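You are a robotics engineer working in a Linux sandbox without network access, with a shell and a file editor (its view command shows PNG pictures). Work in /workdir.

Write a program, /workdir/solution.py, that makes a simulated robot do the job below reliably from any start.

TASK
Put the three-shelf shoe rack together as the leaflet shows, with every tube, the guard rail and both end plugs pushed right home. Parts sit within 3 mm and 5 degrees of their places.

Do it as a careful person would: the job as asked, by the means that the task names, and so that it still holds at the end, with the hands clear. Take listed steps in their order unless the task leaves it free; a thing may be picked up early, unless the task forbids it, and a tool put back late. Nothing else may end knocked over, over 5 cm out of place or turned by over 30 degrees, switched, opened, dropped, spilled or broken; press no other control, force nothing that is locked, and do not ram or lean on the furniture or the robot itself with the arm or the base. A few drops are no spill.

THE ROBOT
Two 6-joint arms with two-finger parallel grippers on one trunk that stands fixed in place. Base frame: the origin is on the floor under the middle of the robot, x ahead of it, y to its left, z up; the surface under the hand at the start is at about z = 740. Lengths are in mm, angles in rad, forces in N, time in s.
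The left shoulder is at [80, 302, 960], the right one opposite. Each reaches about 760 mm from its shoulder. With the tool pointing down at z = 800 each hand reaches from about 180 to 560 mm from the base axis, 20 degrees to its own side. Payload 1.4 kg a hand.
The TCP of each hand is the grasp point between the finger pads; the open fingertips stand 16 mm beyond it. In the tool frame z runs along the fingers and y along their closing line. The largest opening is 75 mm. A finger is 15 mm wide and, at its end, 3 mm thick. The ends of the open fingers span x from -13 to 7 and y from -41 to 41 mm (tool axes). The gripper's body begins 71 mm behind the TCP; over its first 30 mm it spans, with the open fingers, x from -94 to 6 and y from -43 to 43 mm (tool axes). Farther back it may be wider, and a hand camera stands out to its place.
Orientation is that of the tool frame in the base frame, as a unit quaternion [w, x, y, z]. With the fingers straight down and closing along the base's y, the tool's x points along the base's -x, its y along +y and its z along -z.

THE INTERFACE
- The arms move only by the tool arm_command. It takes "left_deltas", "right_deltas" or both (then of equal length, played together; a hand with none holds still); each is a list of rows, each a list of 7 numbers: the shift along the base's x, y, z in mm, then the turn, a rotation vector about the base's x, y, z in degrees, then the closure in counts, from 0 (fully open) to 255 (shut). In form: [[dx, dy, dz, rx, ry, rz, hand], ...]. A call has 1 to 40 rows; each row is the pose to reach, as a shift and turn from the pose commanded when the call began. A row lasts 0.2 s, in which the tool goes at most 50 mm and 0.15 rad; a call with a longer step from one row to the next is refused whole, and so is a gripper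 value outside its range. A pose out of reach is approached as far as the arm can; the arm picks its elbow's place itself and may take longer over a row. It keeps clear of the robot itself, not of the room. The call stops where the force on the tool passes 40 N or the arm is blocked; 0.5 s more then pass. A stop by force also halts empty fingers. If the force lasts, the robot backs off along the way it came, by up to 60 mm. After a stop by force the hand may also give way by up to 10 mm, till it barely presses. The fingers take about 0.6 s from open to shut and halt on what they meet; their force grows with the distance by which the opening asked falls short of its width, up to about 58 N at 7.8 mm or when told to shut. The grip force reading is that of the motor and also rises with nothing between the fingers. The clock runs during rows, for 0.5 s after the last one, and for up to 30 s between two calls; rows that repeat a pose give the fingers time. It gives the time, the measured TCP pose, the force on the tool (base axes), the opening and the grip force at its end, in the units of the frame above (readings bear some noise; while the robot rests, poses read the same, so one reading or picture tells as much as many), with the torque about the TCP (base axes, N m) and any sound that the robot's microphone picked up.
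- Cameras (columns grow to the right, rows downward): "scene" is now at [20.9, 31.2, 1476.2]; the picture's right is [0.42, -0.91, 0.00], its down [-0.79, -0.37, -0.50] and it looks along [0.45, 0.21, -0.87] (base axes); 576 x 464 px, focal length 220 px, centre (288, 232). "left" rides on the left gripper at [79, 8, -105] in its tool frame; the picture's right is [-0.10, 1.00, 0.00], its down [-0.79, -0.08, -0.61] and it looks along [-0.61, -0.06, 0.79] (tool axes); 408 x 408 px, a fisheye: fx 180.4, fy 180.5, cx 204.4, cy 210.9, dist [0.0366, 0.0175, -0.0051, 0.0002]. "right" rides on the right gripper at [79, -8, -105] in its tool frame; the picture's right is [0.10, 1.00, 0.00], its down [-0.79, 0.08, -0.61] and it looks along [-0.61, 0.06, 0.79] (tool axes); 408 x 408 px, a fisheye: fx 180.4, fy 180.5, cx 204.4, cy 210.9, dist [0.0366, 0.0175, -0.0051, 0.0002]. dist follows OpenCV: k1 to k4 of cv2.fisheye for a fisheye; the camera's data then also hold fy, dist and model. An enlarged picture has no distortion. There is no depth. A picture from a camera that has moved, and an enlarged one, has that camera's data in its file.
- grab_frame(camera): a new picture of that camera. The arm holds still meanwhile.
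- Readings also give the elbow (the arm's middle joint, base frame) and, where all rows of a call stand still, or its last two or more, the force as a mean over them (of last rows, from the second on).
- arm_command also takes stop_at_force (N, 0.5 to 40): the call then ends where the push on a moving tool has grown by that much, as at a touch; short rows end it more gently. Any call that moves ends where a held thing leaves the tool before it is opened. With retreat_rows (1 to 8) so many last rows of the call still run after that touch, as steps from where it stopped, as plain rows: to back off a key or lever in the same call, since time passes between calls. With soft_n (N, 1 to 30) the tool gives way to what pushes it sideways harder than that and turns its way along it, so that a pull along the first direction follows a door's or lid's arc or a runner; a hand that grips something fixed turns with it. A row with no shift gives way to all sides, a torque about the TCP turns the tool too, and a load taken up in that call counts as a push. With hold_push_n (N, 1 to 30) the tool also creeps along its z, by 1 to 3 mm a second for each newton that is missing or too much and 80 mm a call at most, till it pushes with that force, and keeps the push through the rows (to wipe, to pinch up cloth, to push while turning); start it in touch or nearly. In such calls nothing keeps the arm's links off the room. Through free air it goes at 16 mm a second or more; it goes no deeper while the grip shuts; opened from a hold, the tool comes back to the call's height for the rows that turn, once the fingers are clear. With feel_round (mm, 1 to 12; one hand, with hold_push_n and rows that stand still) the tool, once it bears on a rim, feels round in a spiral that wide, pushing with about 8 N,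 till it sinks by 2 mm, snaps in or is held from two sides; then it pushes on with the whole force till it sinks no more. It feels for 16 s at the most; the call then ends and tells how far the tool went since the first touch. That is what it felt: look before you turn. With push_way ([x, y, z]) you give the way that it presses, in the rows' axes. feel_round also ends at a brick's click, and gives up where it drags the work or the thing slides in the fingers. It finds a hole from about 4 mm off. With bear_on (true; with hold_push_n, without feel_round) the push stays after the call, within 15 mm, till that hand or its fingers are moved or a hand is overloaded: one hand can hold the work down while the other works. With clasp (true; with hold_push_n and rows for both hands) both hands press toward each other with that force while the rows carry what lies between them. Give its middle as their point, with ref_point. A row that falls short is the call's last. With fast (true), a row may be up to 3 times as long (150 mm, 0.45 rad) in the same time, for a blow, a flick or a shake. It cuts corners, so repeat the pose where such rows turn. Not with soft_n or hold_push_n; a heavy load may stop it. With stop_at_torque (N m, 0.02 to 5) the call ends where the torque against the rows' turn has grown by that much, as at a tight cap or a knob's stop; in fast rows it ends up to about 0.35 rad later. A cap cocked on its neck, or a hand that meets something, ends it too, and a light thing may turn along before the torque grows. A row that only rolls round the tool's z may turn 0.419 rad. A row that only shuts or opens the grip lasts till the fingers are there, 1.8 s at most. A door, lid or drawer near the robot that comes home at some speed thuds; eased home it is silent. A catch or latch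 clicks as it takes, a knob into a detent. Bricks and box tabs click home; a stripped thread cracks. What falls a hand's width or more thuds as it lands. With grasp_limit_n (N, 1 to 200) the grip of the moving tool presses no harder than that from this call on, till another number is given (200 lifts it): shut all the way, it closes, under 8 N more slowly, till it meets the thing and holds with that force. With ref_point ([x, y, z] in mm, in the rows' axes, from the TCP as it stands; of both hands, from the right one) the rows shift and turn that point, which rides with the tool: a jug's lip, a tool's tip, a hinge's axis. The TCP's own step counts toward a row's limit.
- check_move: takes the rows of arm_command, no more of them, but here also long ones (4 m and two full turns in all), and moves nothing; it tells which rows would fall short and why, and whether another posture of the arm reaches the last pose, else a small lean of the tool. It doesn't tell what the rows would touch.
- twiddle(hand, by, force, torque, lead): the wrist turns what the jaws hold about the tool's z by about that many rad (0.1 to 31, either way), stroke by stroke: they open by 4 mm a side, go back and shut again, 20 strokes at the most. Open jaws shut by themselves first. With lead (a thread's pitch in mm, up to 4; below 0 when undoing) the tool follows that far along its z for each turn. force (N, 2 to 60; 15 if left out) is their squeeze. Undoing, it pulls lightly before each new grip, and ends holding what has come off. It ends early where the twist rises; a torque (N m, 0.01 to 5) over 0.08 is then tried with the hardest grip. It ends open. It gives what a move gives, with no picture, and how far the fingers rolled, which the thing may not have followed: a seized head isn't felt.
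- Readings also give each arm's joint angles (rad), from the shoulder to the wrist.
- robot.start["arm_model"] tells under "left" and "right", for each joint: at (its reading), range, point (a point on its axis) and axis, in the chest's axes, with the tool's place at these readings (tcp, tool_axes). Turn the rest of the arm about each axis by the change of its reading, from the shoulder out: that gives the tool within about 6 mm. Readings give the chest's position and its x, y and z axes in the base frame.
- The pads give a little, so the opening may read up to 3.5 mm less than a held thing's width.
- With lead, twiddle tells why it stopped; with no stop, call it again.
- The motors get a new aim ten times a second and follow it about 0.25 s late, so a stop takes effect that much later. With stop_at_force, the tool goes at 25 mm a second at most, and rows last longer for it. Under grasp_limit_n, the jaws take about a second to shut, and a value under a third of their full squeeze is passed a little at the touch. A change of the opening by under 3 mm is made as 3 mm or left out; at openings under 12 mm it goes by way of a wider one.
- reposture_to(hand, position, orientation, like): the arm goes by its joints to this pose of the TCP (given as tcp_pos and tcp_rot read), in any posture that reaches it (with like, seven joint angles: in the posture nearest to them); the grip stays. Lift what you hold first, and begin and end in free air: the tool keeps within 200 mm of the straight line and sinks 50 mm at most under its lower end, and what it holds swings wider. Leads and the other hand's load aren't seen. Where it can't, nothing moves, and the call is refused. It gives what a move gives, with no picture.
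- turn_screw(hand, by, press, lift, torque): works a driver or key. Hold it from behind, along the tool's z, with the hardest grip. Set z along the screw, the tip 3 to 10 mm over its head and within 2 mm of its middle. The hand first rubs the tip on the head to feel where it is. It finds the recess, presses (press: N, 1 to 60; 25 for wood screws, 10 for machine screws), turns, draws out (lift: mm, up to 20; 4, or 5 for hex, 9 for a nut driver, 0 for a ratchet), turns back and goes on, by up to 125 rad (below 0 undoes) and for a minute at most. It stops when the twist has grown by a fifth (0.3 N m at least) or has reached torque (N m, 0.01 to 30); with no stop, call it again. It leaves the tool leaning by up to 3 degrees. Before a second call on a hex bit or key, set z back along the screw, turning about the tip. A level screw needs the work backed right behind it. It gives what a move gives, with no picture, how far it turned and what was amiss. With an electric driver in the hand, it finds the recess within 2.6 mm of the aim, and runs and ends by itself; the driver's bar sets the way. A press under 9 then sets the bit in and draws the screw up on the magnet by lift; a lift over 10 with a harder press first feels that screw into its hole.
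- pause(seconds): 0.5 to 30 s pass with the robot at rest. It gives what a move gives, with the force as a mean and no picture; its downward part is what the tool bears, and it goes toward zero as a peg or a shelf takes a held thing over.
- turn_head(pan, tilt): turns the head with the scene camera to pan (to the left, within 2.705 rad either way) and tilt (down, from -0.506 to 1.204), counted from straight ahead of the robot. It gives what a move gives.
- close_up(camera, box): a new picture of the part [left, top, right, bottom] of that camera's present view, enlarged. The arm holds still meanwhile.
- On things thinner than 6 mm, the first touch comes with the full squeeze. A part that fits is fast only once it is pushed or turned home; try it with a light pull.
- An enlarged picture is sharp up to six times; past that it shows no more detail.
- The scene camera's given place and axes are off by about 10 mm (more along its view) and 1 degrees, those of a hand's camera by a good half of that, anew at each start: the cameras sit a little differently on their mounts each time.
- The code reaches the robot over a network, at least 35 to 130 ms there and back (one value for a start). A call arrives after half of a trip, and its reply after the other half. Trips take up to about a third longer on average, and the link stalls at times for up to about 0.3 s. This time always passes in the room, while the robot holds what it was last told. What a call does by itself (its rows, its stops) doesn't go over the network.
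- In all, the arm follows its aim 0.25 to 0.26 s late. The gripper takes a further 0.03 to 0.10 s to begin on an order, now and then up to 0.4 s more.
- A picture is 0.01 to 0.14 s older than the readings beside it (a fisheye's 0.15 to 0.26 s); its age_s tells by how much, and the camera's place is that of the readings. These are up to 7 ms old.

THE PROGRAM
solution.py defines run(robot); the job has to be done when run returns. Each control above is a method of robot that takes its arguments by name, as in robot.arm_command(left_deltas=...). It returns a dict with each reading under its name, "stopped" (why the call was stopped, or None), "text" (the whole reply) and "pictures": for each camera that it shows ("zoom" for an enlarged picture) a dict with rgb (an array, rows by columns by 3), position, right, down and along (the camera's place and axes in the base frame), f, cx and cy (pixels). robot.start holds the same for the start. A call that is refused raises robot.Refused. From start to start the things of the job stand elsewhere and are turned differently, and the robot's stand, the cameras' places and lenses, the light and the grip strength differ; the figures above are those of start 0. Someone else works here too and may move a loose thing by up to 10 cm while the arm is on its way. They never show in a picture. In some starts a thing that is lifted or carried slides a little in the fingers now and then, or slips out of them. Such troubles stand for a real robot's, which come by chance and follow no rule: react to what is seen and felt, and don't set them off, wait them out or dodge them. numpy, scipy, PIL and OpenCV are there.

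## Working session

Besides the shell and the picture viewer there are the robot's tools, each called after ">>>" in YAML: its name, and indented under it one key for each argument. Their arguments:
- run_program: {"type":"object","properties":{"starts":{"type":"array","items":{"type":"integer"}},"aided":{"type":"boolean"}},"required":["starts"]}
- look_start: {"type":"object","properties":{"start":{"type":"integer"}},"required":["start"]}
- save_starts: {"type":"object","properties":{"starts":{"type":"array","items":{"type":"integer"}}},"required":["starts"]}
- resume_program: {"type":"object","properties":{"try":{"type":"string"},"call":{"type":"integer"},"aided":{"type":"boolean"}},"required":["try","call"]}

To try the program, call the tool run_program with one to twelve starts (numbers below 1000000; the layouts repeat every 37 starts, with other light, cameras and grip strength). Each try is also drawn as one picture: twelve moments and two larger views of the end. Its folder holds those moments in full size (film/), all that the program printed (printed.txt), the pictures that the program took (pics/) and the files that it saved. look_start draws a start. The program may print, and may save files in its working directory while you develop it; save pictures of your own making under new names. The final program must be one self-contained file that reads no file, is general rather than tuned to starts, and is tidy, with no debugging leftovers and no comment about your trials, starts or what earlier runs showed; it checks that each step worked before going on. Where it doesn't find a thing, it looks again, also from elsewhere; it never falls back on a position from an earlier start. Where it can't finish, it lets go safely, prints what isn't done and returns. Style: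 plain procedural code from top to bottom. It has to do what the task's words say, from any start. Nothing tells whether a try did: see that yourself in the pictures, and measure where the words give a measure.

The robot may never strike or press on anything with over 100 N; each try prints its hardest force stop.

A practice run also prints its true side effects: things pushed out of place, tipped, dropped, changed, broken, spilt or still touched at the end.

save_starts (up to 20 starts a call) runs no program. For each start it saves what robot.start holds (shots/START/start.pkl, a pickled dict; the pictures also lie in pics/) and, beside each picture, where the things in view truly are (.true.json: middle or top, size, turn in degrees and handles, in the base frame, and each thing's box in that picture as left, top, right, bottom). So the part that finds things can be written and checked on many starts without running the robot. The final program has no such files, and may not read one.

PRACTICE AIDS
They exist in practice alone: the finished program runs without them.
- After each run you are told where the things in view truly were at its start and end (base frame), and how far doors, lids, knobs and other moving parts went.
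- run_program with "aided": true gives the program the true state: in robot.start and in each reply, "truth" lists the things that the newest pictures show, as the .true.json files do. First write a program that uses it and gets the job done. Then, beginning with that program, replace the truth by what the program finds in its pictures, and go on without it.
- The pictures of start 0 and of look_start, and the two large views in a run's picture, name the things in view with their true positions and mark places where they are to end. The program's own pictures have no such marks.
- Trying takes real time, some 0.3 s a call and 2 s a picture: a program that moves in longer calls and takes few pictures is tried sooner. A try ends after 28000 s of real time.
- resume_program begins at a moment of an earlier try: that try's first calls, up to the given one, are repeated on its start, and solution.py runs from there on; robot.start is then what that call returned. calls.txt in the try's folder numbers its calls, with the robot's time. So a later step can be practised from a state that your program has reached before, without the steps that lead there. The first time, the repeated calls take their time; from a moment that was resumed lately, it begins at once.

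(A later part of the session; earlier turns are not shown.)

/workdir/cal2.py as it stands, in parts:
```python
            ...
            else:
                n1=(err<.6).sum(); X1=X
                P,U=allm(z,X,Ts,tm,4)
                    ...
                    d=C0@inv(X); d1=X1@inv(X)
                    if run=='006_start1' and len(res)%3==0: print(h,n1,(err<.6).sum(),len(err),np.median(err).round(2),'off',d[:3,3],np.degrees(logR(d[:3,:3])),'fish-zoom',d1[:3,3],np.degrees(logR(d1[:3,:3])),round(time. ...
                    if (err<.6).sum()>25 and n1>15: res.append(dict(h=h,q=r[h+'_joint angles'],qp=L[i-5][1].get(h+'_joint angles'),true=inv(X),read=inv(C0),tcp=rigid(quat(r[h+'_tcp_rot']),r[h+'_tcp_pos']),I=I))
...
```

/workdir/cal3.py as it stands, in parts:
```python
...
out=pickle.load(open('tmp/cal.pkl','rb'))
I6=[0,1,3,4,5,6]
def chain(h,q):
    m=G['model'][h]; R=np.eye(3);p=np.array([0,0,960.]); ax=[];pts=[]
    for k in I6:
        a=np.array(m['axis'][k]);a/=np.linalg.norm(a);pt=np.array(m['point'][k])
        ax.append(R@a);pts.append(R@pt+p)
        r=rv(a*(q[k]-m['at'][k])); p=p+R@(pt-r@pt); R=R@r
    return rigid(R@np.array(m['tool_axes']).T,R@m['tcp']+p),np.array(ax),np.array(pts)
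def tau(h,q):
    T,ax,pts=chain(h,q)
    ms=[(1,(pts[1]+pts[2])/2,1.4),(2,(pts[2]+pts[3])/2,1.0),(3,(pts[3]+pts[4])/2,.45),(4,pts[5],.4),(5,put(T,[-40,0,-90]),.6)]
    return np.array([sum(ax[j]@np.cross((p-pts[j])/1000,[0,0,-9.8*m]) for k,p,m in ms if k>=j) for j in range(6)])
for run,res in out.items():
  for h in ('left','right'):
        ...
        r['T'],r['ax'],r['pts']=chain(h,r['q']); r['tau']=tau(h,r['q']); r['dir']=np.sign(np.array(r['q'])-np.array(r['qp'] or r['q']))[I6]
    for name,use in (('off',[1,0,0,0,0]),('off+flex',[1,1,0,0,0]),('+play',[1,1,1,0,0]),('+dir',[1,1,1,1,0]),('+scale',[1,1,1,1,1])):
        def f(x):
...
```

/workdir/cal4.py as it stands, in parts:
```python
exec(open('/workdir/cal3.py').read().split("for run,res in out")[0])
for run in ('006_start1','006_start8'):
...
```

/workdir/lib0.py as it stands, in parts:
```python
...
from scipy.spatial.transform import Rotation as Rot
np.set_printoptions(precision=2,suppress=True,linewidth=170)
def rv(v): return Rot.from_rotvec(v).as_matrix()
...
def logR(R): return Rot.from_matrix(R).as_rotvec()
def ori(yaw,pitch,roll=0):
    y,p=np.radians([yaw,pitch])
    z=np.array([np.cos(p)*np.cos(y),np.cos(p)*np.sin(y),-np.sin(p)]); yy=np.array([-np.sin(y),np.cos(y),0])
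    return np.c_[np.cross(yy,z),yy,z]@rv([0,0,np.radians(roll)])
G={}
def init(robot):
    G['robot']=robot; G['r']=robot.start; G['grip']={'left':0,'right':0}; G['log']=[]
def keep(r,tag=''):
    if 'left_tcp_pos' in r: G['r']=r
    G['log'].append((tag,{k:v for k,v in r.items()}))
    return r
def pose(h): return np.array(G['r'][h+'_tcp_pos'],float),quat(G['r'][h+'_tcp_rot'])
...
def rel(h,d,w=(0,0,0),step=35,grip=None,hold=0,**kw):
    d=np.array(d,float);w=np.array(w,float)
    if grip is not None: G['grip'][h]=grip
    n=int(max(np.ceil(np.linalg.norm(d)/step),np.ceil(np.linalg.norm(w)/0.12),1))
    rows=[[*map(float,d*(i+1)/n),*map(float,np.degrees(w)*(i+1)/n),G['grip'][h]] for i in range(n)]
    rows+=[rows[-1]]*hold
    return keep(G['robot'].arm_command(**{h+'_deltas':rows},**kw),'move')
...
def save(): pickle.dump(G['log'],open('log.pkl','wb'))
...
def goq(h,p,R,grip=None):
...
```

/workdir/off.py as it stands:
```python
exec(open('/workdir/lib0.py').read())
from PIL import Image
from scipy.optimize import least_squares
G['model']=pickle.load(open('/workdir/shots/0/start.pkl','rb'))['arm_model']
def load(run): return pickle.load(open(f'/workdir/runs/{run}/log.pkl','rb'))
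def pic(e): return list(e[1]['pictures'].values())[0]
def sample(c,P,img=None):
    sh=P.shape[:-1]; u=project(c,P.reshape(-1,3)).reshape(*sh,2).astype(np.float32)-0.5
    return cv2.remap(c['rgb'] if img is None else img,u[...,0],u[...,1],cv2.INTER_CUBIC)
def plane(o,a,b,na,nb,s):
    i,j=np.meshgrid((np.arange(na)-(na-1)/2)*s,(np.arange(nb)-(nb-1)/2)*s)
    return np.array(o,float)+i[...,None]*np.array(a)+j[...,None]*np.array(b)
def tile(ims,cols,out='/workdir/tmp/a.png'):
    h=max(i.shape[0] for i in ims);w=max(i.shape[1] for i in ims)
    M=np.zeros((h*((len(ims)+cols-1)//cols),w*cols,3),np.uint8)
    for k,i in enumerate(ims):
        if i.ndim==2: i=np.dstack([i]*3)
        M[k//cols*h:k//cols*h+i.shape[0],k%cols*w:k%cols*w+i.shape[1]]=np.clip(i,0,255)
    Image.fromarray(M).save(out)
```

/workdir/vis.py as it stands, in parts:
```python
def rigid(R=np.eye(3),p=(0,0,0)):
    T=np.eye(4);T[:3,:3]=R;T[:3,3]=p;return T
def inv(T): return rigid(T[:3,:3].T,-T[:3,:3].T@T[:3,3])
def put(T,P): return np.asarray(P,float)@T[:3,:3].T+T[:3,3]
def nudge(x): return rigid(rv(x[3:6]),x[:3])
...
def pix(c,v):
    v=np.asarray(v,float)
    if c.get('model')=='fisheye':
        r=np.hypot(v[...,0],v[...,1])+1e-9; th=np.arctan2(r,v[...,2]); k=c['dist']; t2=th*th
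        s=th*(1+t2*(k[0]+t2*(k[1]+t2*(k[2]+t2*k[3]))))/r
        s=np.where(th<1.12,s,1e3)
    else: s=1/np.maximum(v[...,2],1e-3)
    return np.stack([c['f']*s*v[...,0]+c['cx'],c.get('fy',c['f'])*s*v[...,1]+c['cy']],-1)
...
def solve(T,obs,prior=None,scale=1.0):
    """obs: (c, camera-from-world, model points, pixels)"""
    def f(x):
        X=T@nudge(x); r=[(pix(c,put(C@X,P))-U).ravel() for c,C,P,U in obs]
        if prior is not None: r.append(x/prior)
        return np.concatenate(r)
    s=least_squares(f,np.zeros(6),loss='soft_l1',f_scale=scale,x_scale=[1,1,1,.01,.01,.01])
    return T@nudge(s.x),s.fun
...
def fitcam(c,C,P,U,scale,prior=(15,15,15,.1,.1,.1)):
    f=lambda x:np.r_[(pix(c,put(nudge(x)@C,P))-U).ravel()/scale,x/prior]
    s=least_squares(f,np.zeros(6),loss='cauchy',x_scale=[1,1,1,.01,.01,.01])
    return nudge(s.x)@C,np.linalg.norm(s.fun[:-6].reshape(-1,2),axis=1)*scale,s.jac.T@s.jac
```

View /workdir/tmp/a.png

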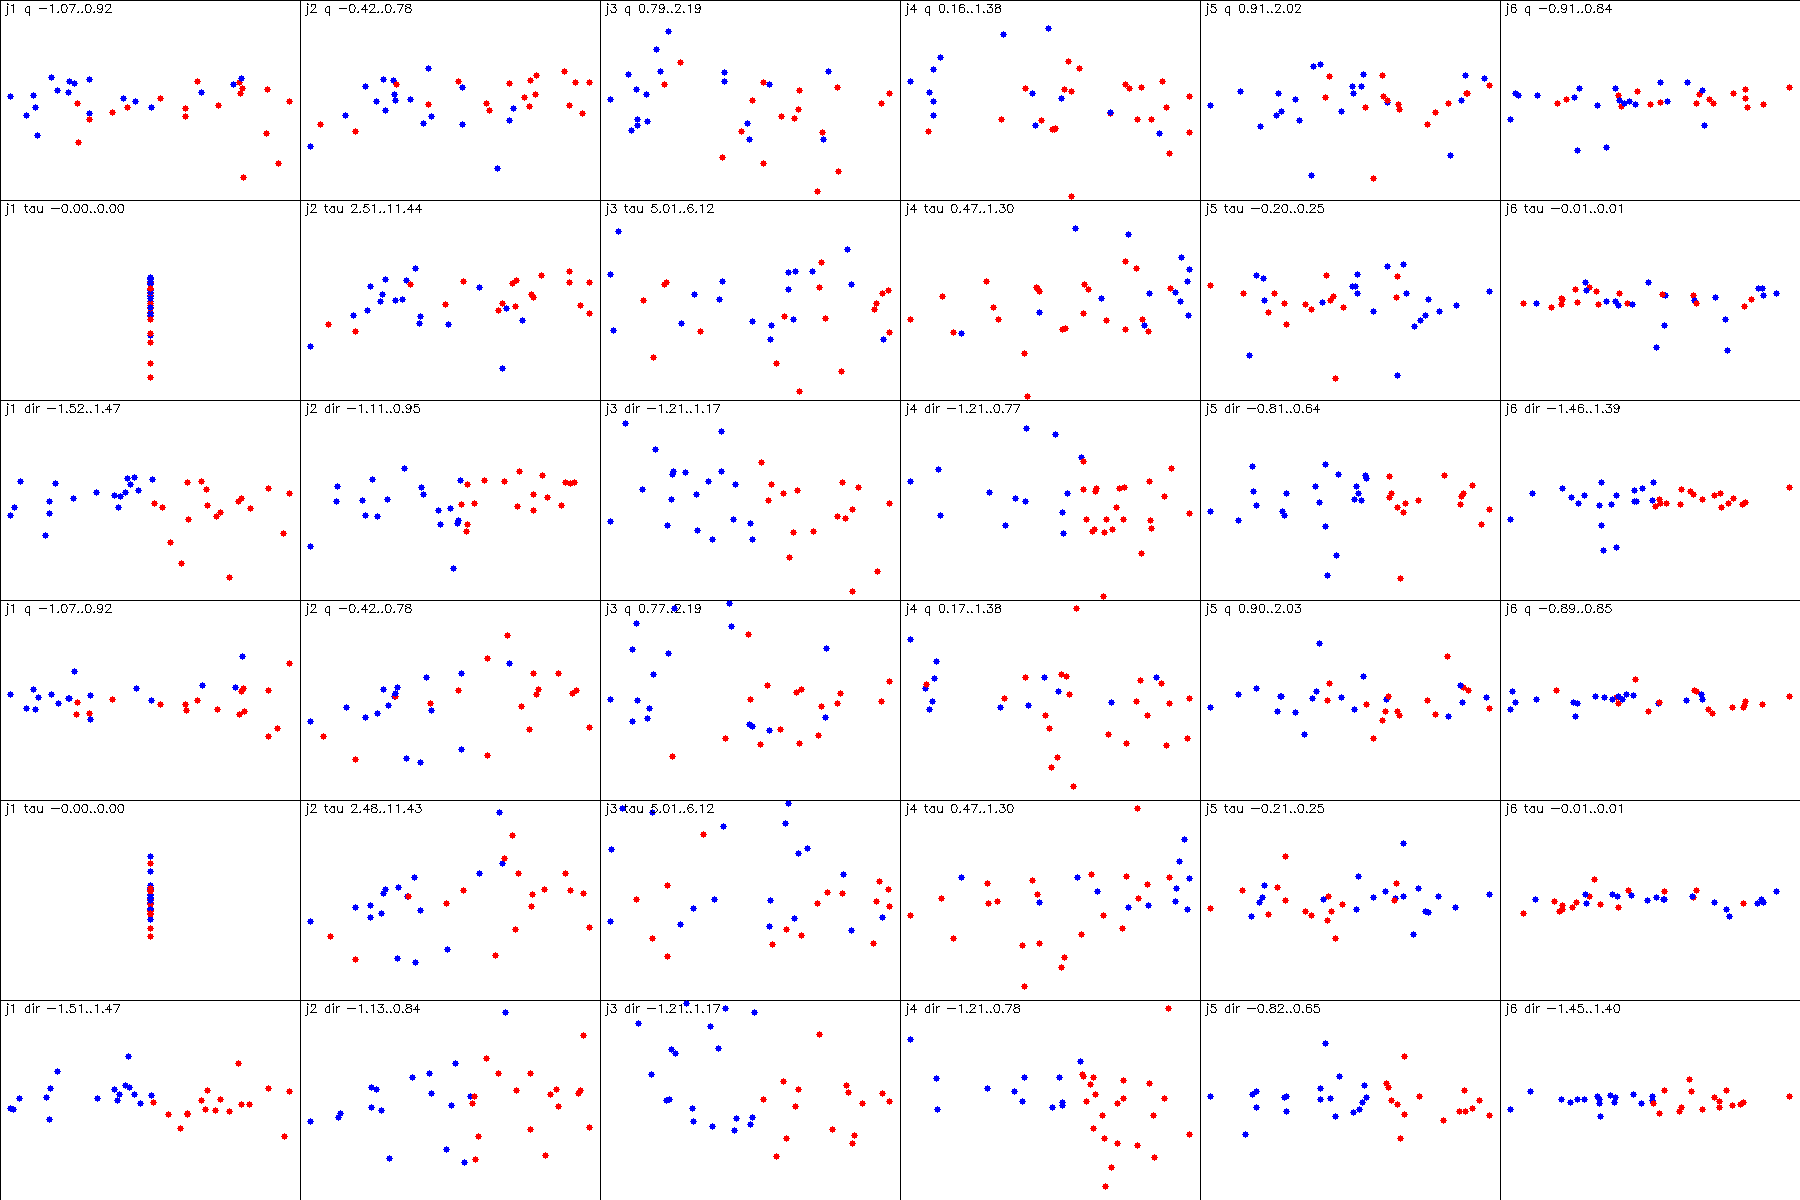

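```bash
cd /workdir; sed -i "s/n1=(err<.6).sum(); X1=X/n1=(err<.6).sum(); X1=X; o1=({k:v for k,v in c.items() if k!='rgb'},P[err<.6],U[err<.6])/; s/,I=I))/,I=I,o1=o1,o2=({k:v for k,v in z.items() if k!='rgb'},P[err<.4],U[err<.4])))/; s/if run=='006_start1' and len(res)%3==0/if 0/" cal2.py; python3 cal2.py; cat > cal5.py <<'E'
exec(open('/workdir/cal3.py').read().split("for run,res in out")[0])
# intrinsics check: each pose free, shared intrinsics error
for run in out:
    Rr=[r for r in out[run] if r['h']=='left' and len(r['o2'][1])>100][:12]
    for key in ('o1','o2'):
        def f(x):
            o=[]
            for k,r in enumerate(Rr):
                c,P,U=r[key]; v=put(nudge(x[4+6*k:10+6*k])@inv(r['true']),P)
                c=dict(c); f0=c['f']; c['f']=f0*(1+x[0]); c['fy']=r[key][0].get('fy',f0)*(1+x[0]+x[1]); c['cx']+=x[2]*f0; c['cy']+=x[3]*f0
                o.append((pix(c,v)-U).ravel())
            return np.concatenate(o)
        s=least_squares(f,np.zeros(4+6*len(Rr)),x_scale='jac',max_nfev=15)
        print(run,key,'f',Rr[0][key][0]['f'],'df,dfy,dcx,dcy(1e-3)',s.x[:4]*1000,'rms',s.fun.std().round(3))
E
python3 cal5.py
```

```text
006_start1 45
006_start7 36
006_start8 45
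006_start1 o1 f 180.4 df,dfy,dcx,dcy(1e-3) [ -1.34  -6.6  -14.87   0.6 ] rms 0.098
006_start1 o2 f 95.1 df,dfy,dcx,dcy(1e-3) [ 1.01 11.67  1.38  1.07] rms 0.114
006_start7 o1 f 180.4 df,dfy,dcx,dcy(1e-3) [ -2.62  -5.25 -10.89   0.13] rms 0.158
006_start7 o2 f 95.1 df,dfy,dcx,dcy(1e-3) [-1.44  1.86 -0.93 -1.49] rms 0.129
006_start8 o1 f 180.4 df,dfy,dcx,dcy(1e-3) [ 1.89 -0.4  -4.21  4.22] rms 0.097
006_start8 o2 f 95.1 df,dfy,dcx,dcy(1e-3) [0.38 2.83 0.77 2.38] rms 0.105
```

```bash
cd /workdir; cat > cal5.py <<'E'
exec(open('/workdir/cal3.py').read().split("for run,res in out")[0])
for run in out:
  for h in ('left',):
    Rr=[r for r in out[run] if r['h']==h]
    for r in Rr:
        r['T'],r['ax'],r['pts']=chain(h,r['q']); r['tau']=tau(h,r['q']); r['dir']=np.sign(np.array(r['q'])-np.array(r['qp'] or r['q']))[I6]
    for name,use in (('off',[1,0,0,0,0]),('off+flex',[1,1,0,0,0]),('+play',[1,1,1,0,0]),('+dir',[1,1,1,1,0]),('+scale',[1,1,1,1,1])):
        def f(x):
            o=[]
            for r in Rr:
                d=x[:6]*use[0]+x[6:12]*r['tau']*use[1]+x[12:18]*np.tanh(r['tau']/.05)*use[2]*[0,0,0,0,1,1]+x[18:24]*r['dir']*use[3]+x[24:30]*use[4]*(np.array(r['q'])[I6]-[0,0,1.6,.7,1.57,0])
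                T=r['read']
                for a,p,e in list(zip(r['ax'],r['pts'],np.radians(d)))[::-1]:
                    R=rv(a*e); T=rigid(R,p-R@p)@T
                T=T@nudge(x[30:36])
                c,P,U=r['o1']; o.append((pix(c,put(inv(T),P[::6]))-U[::6]).ravel())
            return np.r_[np.concatenate(o),x[:30]*.1,x[30:33]*.05,x[33:]*10]
        s=least_squares(f,np.zeros(36),loss='soft_l1',f_scale=.5,x_scale='jac',max_nfev=15); e=s.fun[:-36]
        print(run,h,name,'rms px',e.std().round(3),np.median(abs(e)).round(3),*[s.x[6*k:6*k+6] for k in range(5) if use[k]],'mount',s.x[30:33],np.degrees(s.x[33:]))
E
python3 cal5.py
```

```text
006_start1 left off rms px 0.742 0.538 [  0.06   0.64  -0.42   0.05  -0.32 -22.34] mount [-48.21   5.47   8.93] [  0.04  13.18 -17.66]
006_start1 left off+flex rms px 0.723 0.479 [  0.07   0.53  -3.71   0.97  -0.29 -14.14] [ 0.    0.01  0.46 -0.15  0.39 -0.21] mount [-31.09  -1.64   7.43] [  0.14   8.11 -11.19]
006_start1 left +play rms px 0.718 0.466 [  0.09   0.54  -3.38   0.84  -0.27 -14.51] [ 0.    0.01  0.41 -0.1  -0.66  0.11] [ 0.   -0.    0.    0.    0.14  0.09] mount [-32.03  -1.35   7.26] [  0.13   8.36 -11.48]
006_start1 left +dir rms px 0.636 0.449 [ 0.12  0.22 -2.76  0.59 -0.22 -9.36] [0.   0.04 0.33 0.18 0.33 0.07] [ 0.    0.   -0.    0.    0.11 -0.49] [-0.09 -0.02  0.03  0.02 -0.01 -0.08] mount [-21.36  -2.93   6.71] [ 0.19  5.25 -7.4 ]
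006_start1 left +scale rms px 0.556 0.349 [-0.09 -0.   -0.49  0.42 -0.44 -0.24] [-0.    0.08 -0.07  0.28 -0.7  11.45] [-0.   -0.   -0.   -0.    0.06 -1.35] [-0.03 -0.02  0.    0.02 -0.06 -0.02] [-0.23 -0.27  0.11 -0.28 -0.35 -0.29] mount [-3.1  -5.11  4.49] [ 0.2  -0.28  0.05]
006_start7 left off rms px 2.953 2.169 [  1.22  -0.08   2.27  -0.1    0.34 -15.44] mount [-12.92  14.45   0.22] [  1.34   8.74 -13.3 ]
006_start7 left off+flex rms px 2.875 1.831 [ 1.58  5.52 -3.85  3.39  0.74 -8.38] [-0.   -0.26  0.04  0.56  1.26  4.77] mount [-1.33  6.21 -6.53] [-0.21  4.95 -7.59]
006_start7 left +play rms px 2.93 1.195 [ 1.56  4.92 -0.31  1.92  0.75 -9.69] [-0.   -0.23 -0.42  1.42 -5.89  0.18] [ 0.   -0.   -0.   -0.    1.25  0.47] mount [-4.53  7.21 -3.34] [ 0.05  5.82 -8.66]
006_start7 left +dir rms px 2.202 1.163 [ 1.51  2.9  -0.09  1.45  0.86  1.33] [ 0.   -0.12 -0.36  2.05 -2.3   0.25] [ 0.   -0.   -0.    0.    0.96 -0.96] [-0.42  0.02  0.23  0.18  0.37  0.1 ] mount [15.29  5.29  0.62] [ 0.33 -0.86  0.28]
006_start7 left +scale rms px 1.132 0.64 [ 0.06  1.91 -0.8   0.57 -0.99 -0.68] [  0.     0.18  -0.1    1.46  -1.72 -35.63] [ 0.    0.   -0.   -0.    0.18 -0.82] [-0.05  0.05  0.07  0.06 -0.04  0.12] [-1.41 -2.7  -0.01  0.87 -0.26 -1.13] mount [ 6.44  8.75 -2.26] [0.19 0.13 0.17]
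006_start8 left off rms px 1.282 0.93 [ 0.04  0.05 -0.6   0.73 -0.57 -5.16] mount [-18.3   -7.56 -11.06] [-0.4   5.01 -7.13]
006_start8 left off+flex rms px 1.289 0.753 [ 0.12  0.04 -3.18  1.81 -0.46 -4.67] [-0.   -0.01  0.41 -0.72  1.13 37.37] mount [-16.84  -9.34 -10.51] [-0.48  4.74 -6.88]
006_start8 left +play rms px 1.302 0.76 [ 0.09 -0.27 -0.21  0.76 -0.46  2.12] [  0.     0.     0.03  -0.47  -0.36 -13.28] [-0.    0.    0.    0.    0.11  2.71] mount [ -0.9   -9.45 -13.32] [-0.49  0.58 -1.5 ]
006_start8 left +dir rms px 1.142 0.591 [-0.02  0.05 -0.43  1.38 -0.72  2.06] [ -0.    -0.01  -0.11   0.06   1.67 -10.69] [-0.   -0.    0.   -0.    0.09  1.54] [-0.16 -0.03  0.01 -0.18  0.02 -0.01] mount [ -1.01 -10.98 -11.56] [-0.67  0.66 -1.34]
006_start8 left +scale rms px 1.049 0.536 [-0.05  0.33 -6.17 -3.3  -0.78 -1.53] [ 0.   -0.31  1.56  1.1   2.   -0.13] [ 0.   -0.   -0.   -0.    0.02 -0.39] [-0.12 -0.06  0.05 -0.2  -0.01 -0.03] [-0.11  3.26  0.28  3.22  0.77 -0.29] mount [ -9.26  -1.19 -12.41] [ 0.17  2.9  -4.18]
```

```bash
cd /workdir; cat > cal6.py <<'E'
exec(open('/workdir/cal3.py').read().split("for run,res in out")[0])
def tw(T,a,p): return np.r_[T[:3,:3].T@np.cross(a,T[:3,3]-p),T[:3,:3].T@a]
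for run in out:
    h='left'; Rr=[r for r in out[run] if r['h']==h]
    for r in Rr:
        r['T'],r['ax'],r['pts']=chain(h,r['q']); r['tau']=tau(h,r['q']); r['dir']=np.sign(np.array(r['q'])-np.array(r['qp'] or r['q']))[I6]
        c,P,U=r['o2']; X,err,I=fitcam(c,inv(r['true']),P,U,.3,prior=np.ones(6)*1e3)
        e=inv(r['read'])@inv(X); r['e']=np.r_[e[:3,3],logR(e[:3,:3])]
        S=np.linalg.inv(I)*2+np.diag([.15]*3+[.0005]*3)**2; r['W']=np.linalg.cholesky(np.linalg.inv(S)).T
        T=r['read']; J=np.array([tw(T,a,p) for a,p in zip(r['ax'],r['pts'])]).T*np.pi/180; q=np.array(r['q'])[I6]
        base=np.array([np.r_[T[:3,:3].T@a,0,0,0] for a in np.eye(3)]+[tw(T,a,np.array([60,300,960]))*np.pi/180 for a in np.eye(3)]).T
        geo=[]
        for j in range(5):
            a=r['ax'][j]; b=r['pts'][j+1]-r['pts'][j]; b-=a*(a@b); b/=np.linalg.norm(b); c_=np.cross(a,b)
            geo+=[np.r_[T[:3,:3].T@v,0,0,0] for v in (a,b,c_)]+[tw(T,v,r['pts'][j])*np.pi/180*.3 for v in (b,c_)]
        r['F']=dict(off=np.c_[J*2,np.diag([6,6,6,.01,.01,.01])],base=base*[3,3,3,.3,.3,.3],flex=J*r['tau']*[.1,.1,.1,.5,.5,.5],dir=J*r['dir']*.3,play=J*np.tanh(r['tau']/.03)*.3,scale=J*q,h1=np.c_[J*np.sin(q),J*np.cos(q)],h2=np.c_[J*np.sin(2*q),J*np.cos(2*q)]*.5,h3=np.c_[J*np.sin(4*q),J*np.cos(4*q)]*.3,geo=np.array(geo).T)
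    for use in (['off'],['off','base'],['off','base','flex'],['off','base','flex','dir'],['off','base','flex','dir','scale'],['off','flex','dir','scale'],['off','flex','dir','h1'],['off','flex','dir','h1','h2'],['off','flex','dir','h1','h2','h3'],['off','base','flex','dir','geo'],['off','base','flex','dir','geo','h1','h2','play']):
        F=[np.hstack([r['F'][k] for k in use]) for r in Rr]
        A_=[r['W']@f for r,f in zip(Rr,F)]; b=[r['W']@r['e'] for r in Rr]
        Hh=sum(a.T@a for a in A_)+np.eye(F[0].shape[1]); g=sum(a.T@v for a,v in zip(A_,b)); x=np.linalg.solve(Hh,g)
        loo=[];tc=[]
        for r,a,v,f in zip(Rr,A_,b,F):
            xx=np.linalg.solve(Hh-a.T@a,g-a.T@v); loo.append(v-a@xx); e=r['e']-f@xx; tc.append(np.linalg.norm(e[:3]+np.cross(e[3:],[0,0,250])))
        print(run,'+'.join(use),'chi loo',np.sqrt(np.mean(np.square(loo))).round(2),'err at 250mm',np.median(tc).round(2),np.max(tc).round(2), x[-6:] if use[-1] in('scale','dir') else '')
E
python3 cal6.py
```

```text
006_start1 off chi loo 4.92 err at 250mm 2.93 8.75 
006_start1 off+base chi loo 1.97 err at 250mm 1.74 4.55 
006_start1 off+base+flex chi loo 1.75 err at 250mm 1.34 4.03 
006_start1 off+base+flex+dir chi loo 1.42 err at 250mm 1.18 4.04 [-0.15 -0.04  0.02  0.01 -0.22 -0.11]
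006_start1 off+base+flex+dir+scale chi loo 1.43 err at 250mm 1.25 3.59 [ 0.05  0.47  0.08  0.12 -0.05  0.01]
006_start1 off+flex+dir+scale chi loo 4.97 err at 250mm 3.15 9.78 [-0.   -2.05  0.01 -0.27  0.64  0.05]
006_start1 off+flex+dir+h1 chi loo 5.09 err at 250mm 3.2 9.51 
006_start1 off+flex+dir+h1+h2 chi loo 5.3 err at 250mm 3.16 9.49 
006_start1 off+flex+dir+h1+h2+h3 chi loo 5.33 err at 250mm 3.19 9.76 
006_start1 off+base+flex+dir+geo chi loo 1.49 err at 250mm 1.15 3.75 
006_start1 off+base+flex+dir+geo+h1+h2+play chi loo 1.73 err at 250mm 1.22 3.54 
006_start7 off chi loo 16.13 err at 250mm 8.0 14.65 
006_start7 off+base chi loo 2.17 err at 250mm 2.1 3.91 
006_start7 off+base+flex chi loo 2.05 err at 250mm 1.96 4.06 
006_start7 off+base+flex+dir chi loo 1.38 err at 250mm 1.66 4.25 [-0.22 -0.06  0.01 -0.02 -0.28 -0.1 ]
006_start7 off+base+flex+dir+scale chi loo 1.41 err at 250mm 1.73 4.31 [ 0.03  0.67 -0.05 -0.02 -0.18  0.03]
006_start7 off+flex+dir+scale chi loo 10.35 err at 250mm 4.3 10.46 [-1.06 -6.42 -0.57 -0.22  0.52  0.07]
006_start7 off+flex+dir+h1 chi loo 10.85 err at 250mm 4.48 11.02 
006_start7 off+flex+dir+h1+h2 chi loo 10.94 err at 250mm 5.06 11.62 
006_start7 off+flex+dir+h1+h2+h3 chi loo 12.57 err at 250mm 4.93 13.91 
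006_start7 off+base+flex+dir+geo chi loo 1.49 err at 250mm 1.76 4.35 
006_start7 off+base+flex+dir+geo+h1+h2+play chi loo 1.66 err at 250mm 1.77 4.16 
006_start8 off chi loo 6.91 err at 250mm 3.49 6.71 
006_start8 off+base chi loo 2.33 err at 250mm 1.79 6.69 
006_start8 off+base+flex chi loo 2.13 err at 250mm 1.64 6.42 
006_start8 off+base+flex+dir chi loo 1.39 err at 250mm 1.14 5.91 [-0.33 -0.07 -0.01 -0.   -0.12 -0.05]
006_start8 off+base+flex+dir+scale chi loo 1.43 err at 250mm 1.17 5.91 [ 0.   -0.34 -0.03  0.   -0.11  0.01]
006_start8 off+flex+dir+scale chi loo 6.81 err at 250mm 3.55 7.18 [-0.1   1.47 -0.14  0.49 -0.35  0.09]
006_start8 off+flex+dir+h1 chi loo 6.66 err at 250mm 3.13 6.81 
006_start8 off+flex+dir+h1+h2 chi loo 7.15 err at 250mm 3.42 7.17 
006_start8 off+flex+dir+h1+h2+h3 chi loo 8.21 err at 250mm 3.37 7.68 
006_start8 off+base+flex+dir+geo chi loo 1.43 err at 250mm 1.04 5.78 
006_start8 off+base+flex+dir+geo+h1+h2+play chi loo 1.57 err at 250mm 1.22 5.63 
```

```bash
cd /workdir; cat > e4.py <<'E'
def run(robot):
    init(robot)
    try:
        goq('right',[250,-400,1050],ori(-20,60))
        for P,R in (([480,130,1000],ori(-22,30)),([700,500,1050],ori(17,20))):
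            goq('left',P,R); keep(robot.pause(seconds=1)); p0,R0=pose('left')
            for ax in range(3):
                o=[];c=0
                for d in [1]*6+[-1]*12+[1]*6:
                    v=np.zeros(3);v[ax]=d*.8;c+=d*.8
                    rel('left',v); p,_=pose('left'); o.append(np.r_[c,p-p0,G['r']['left_contact_force']])
                print(ax);print(np.array(o).T[[0,1,2,3,4+ax]].round(1))
    finally: save()
E
cat lib0.py e4.py > solution.py; sed -i 's/linewidth=170/linewidth=200/' solution.py
```

```text
(no output)
```

>>> run_program:
  starts: [1]

```text
start 1: the program ran to its end; ended at 122 s after 149 calls; force stops 0; side effects: none; picture: runs/007_start1/film.png
truly, at the start (base frame, mm): printed rack shelf middle [595.0, 340.0, 759.0], turned -90.0 degrees; printed rack shelf middle [500.0, 750.0, 759.0], turned 0.0 degrees; printed rack shelf middle [500.0, -70.0, 759.0], turned 0.0 degrees; upright rack tube middle [359.0, 294.0, 833.0], turned -90.0 degrees; upright rack tube middle [359.0, 243.0, 833.0], turned -90.0 degrees; upright rack tube middle [359.0, 191.0, 833.0], turned -90.0 degrees; upright rack tube middle [359.0, 138.0, 833.0], turned -90.0 degrees; upright rack tube middle [415.0, 294.0, 833.0], turned -90.0 degrees; upright rack tube middle [415.0, 242.0, 833.0], turned -90.0 degrees; upright rack tube middle [415.0, 191.0, 833.0], turned -90.0 degrees; upright rack tube middle [415.0, 138.0, 833.0], turned -90.0 degrees; stiff rack panel middle [309.0, 465.0, 812.0], turned -90.0 degrees; stiff rack panel middle [346.0, 465.0, 812.0], turned -90.0 degrees; stiff rack panel middle [383.0, 465.0, 812.0], turned -90.0 degrees; stiff rack panel middle [420.0, 465.0, 812.0], turned -90.0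 degrees; rack end plug middle [309.0, 260.0, 766.0], turned -90.0 degrees
truly, at the end (base frame, mm): printed rack shelf middle [595.0, 340.0, 759.0], turned -90.0 degrees; printed rack shelf middle [500.0, 750.0, 759.0], turned 0.0 degrees; printed rack shelf middle [500.0, -70.0, 759.0], turned 0.0 degrees; upright rack tube middle [359.0, 294.0, 833.0], turned -90.0 degrees; upright rack tube middle [359.0, 243.0, 833.0], turned -90.0 degrees; upright rack tube middle [359.0, 191.0, 833.0], turned -90.0 degrees; upright rack tube middle [359.0, 138.0, 833.0], turned -90.0 degrees; upright rack tube middle [415.0, 294.0, 833.0], turned -90.0 degrees; upright rack tube middle [415.0, 242.0, 833.0], turned -90.0 degrees; upright rack tube middle [415.0, 191.0, 833.0], turned -90.0 degrees; upright rack tube middle [415.0, 138.0, 833.0], turned -90.0 degrees; stiff rack panel middle [309.0, 465.0, 812.0], turned -90.0 degrees; stiff rack panel middle [346.0, 465.0, 812.0], turned -90.0 degrees; stiff rack panel middle [383.0, 465.0, 812.0], turned -90.0 degrees; stiff rack panel middle [420.0, 465.0, 812.0], turned -90.0 degrees; rack end plug middle [309.0, 260.0, 766.0], turned -90.0 degrees
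  0.1  0.7  0.2 -0.4 -0.9]]
2
[[ 0.8  1.6  2.4  3.2  4.   4.8  4.   3.2  2.4  1.6  0.8  0.  -0.8 -1.6 -2.4 -3.2 -4.  -4.8 -4.  -3.2 -2.4 -1.6 -0.8 -0. ]
 [-0.1 -0.3 -0.3 -0.7 -0.4 -0.7 -0.7 -0.6 -0.6 -0.3 -0.3 -0.6 -0.5 -0.1 -0.7 -0.6 -0.1 -0.6 -0.6 -0.6 -0.6 -0.7 -0.7 -0.8]
 [-0.4 -0.2 -0.2  0.  -0.2  0.2  0.   0.   0.1  0.   0.  -0.2  0.1  0.   0.4  0.3  0.   0.2  0.4  0.3  0.2  0.2 -0.1 -0.1]
 [ 2.8  2.6  2.4  2.5  3.1  3.4  3.   3.   3.1  3.3  3.2  2.5  2.5  2.9  1.4  0.7  0.8 -0.4 -0.4 -0.2 -0.3 -0.4  0.9  0.9]
 [-0.3 -1.1 -1.  -0.5 -0.9 -2.3 -0.3  0.6  0.   0.4  0.6  1.2  0.4  2.2  1.1  0.4 -0.3  0.8 -1.3 -1.4 -1.4 -0.8  0.  -0.4]]
0
[[ 0.8  1.6  2.4  3.2  4.   4.8  4.   3.2  2.4  1.6  0.8  0.  -0.8 -1.6 -2.4 -3.2 -4.  -4.8 -4.  -3.2 -2.4 -1.6 -0.8 -0. ]
 [ 1.7  2.4  3.   3.7  4.4  4.9  5.   4.4  3.8  3.8  2.4  1.6  0.9  0.3 -0.6 -1.3 -1.4 -2.8 -2.8 -2.2 -2.3 -1.5 -0.3  0.5]
 [ 0.5  0.5  0.6  0.8  1.   1.   0.6  0.9  1.1  1.1  1.1  0.3  0.8  1.1 -0.5  0.4  0.5  0.2  0.6 -0.2  0.1  0.   0.4  0.2]
 [-0.4  0.1  0.7  1.   0.9  1.1  1.8 -0.5 -3.6 -3.7 -7.3 -6.9 -6.9 -7.7 -7.5 -7.5 -7.  -7.6 -8.1 -6.9 -5.4 -2.5  0.4  0.8]
 [-7.  -4.1 -1.8 -4.4 -2.9 -3.7  6.6  7.9  1.7  2.3  3.2 11.4  3.1  3.7 -5.8  3.5  2.7  2.2 -5.7 -6.4 -1.1 -1.1 -4.6 -3.1]]
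1
[[ 0.8  1.6  2.4  3.2  4.   4.8  4.   3.2  2.4  1.6  0.8  0.  -0.8 -1.6 -2.4 -3.2 -4.  -4.8 -4.  -3.2 -2.4 -1.6 -0.8 -0. ]
 [ 0.7  1.1  1.1  1.   1.2  1.1  1.3  1.4  1.5  1.3  1.5  1.2  1.2  1.2  1.5  1.9  1.9  1.8  1.5  1.3  1.3  1.5  1.2  0.9]
 [ 1.5  0.7  2.6  2.7  3.   4.3  3.6  3.3  2.8  1.9  1.   0.9 -0.1 -0.1 -1.3 -2.5 -2.5 -3.4 -3.4 -2.6 -2.3 -2.8 -1.9 -0.6]
 [ 1.5  1.4  0.1  0.2  0.4  1.6  2.   2.   2.  -1.2 -1.3 -2.1 -5.  -5.  -5.7 -5.6 -5.8 -6.6 -7.3 -7.9 -7.3 -7.6 -7.3 -3.7]
 [ 3.   2.8 -2.3 -0.6 -3.8 -3.3  0.5 -0.2 -0.3  0.5  0.4  1.   0.5  0.5  1.5  2.1  1.4  1.2  1.1 -3.1  0.4 -1.4 -0.3  0.1]]
2
[[ 0.8  1.6  2.4  3.2  4.   4.8  4.   3.2  2.4  1.6  0.8  0.  -0.8 -1.6 -2.4 -3.2 -4.  -4.8 -4.  -3.2 -2.4 -1.6 -0.8 -0. ]
 [ 1.1  1.2  1.3  1.2  1.4  1.   1.   1.   1.   1.   0.9  0.9  0.7  0.9  0.9  1.5  1.5  1.4  1.3  1.3  1.3  1.4  1.7  1.6]
 [-0.9 -0.6 -1.  -0.9 -0.7 -0.5 -0.5 -0.5 -0.4 -1.  -0.8 -0.7 -0.5 -0.8 -0.9 -0.3 -0.3 -0.6 -0.2 -0.3 -0.1 -0.2 -0.3 -0.4]
 [-4.3 -2.9 -2.1 -0.5  0.1  0.9  0.9  1.   0.6  0.  -1.2 -4.3 -5.  -5.4 -5.2 -4.5 -4.6 -7.9 -7.9 -7.9 -7.8 -6.  -4.9 -2.9]
 [-0.9 -1.9 -1.  -1.1 -1.6 -0.4 -0.7  0.   0.5  1.7  2.   0.9  1.3 -0.7 -0.2  0.7  0.5  1.   0.3  0.2  0.1 -1.1 -1.5 -0.8]]
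```

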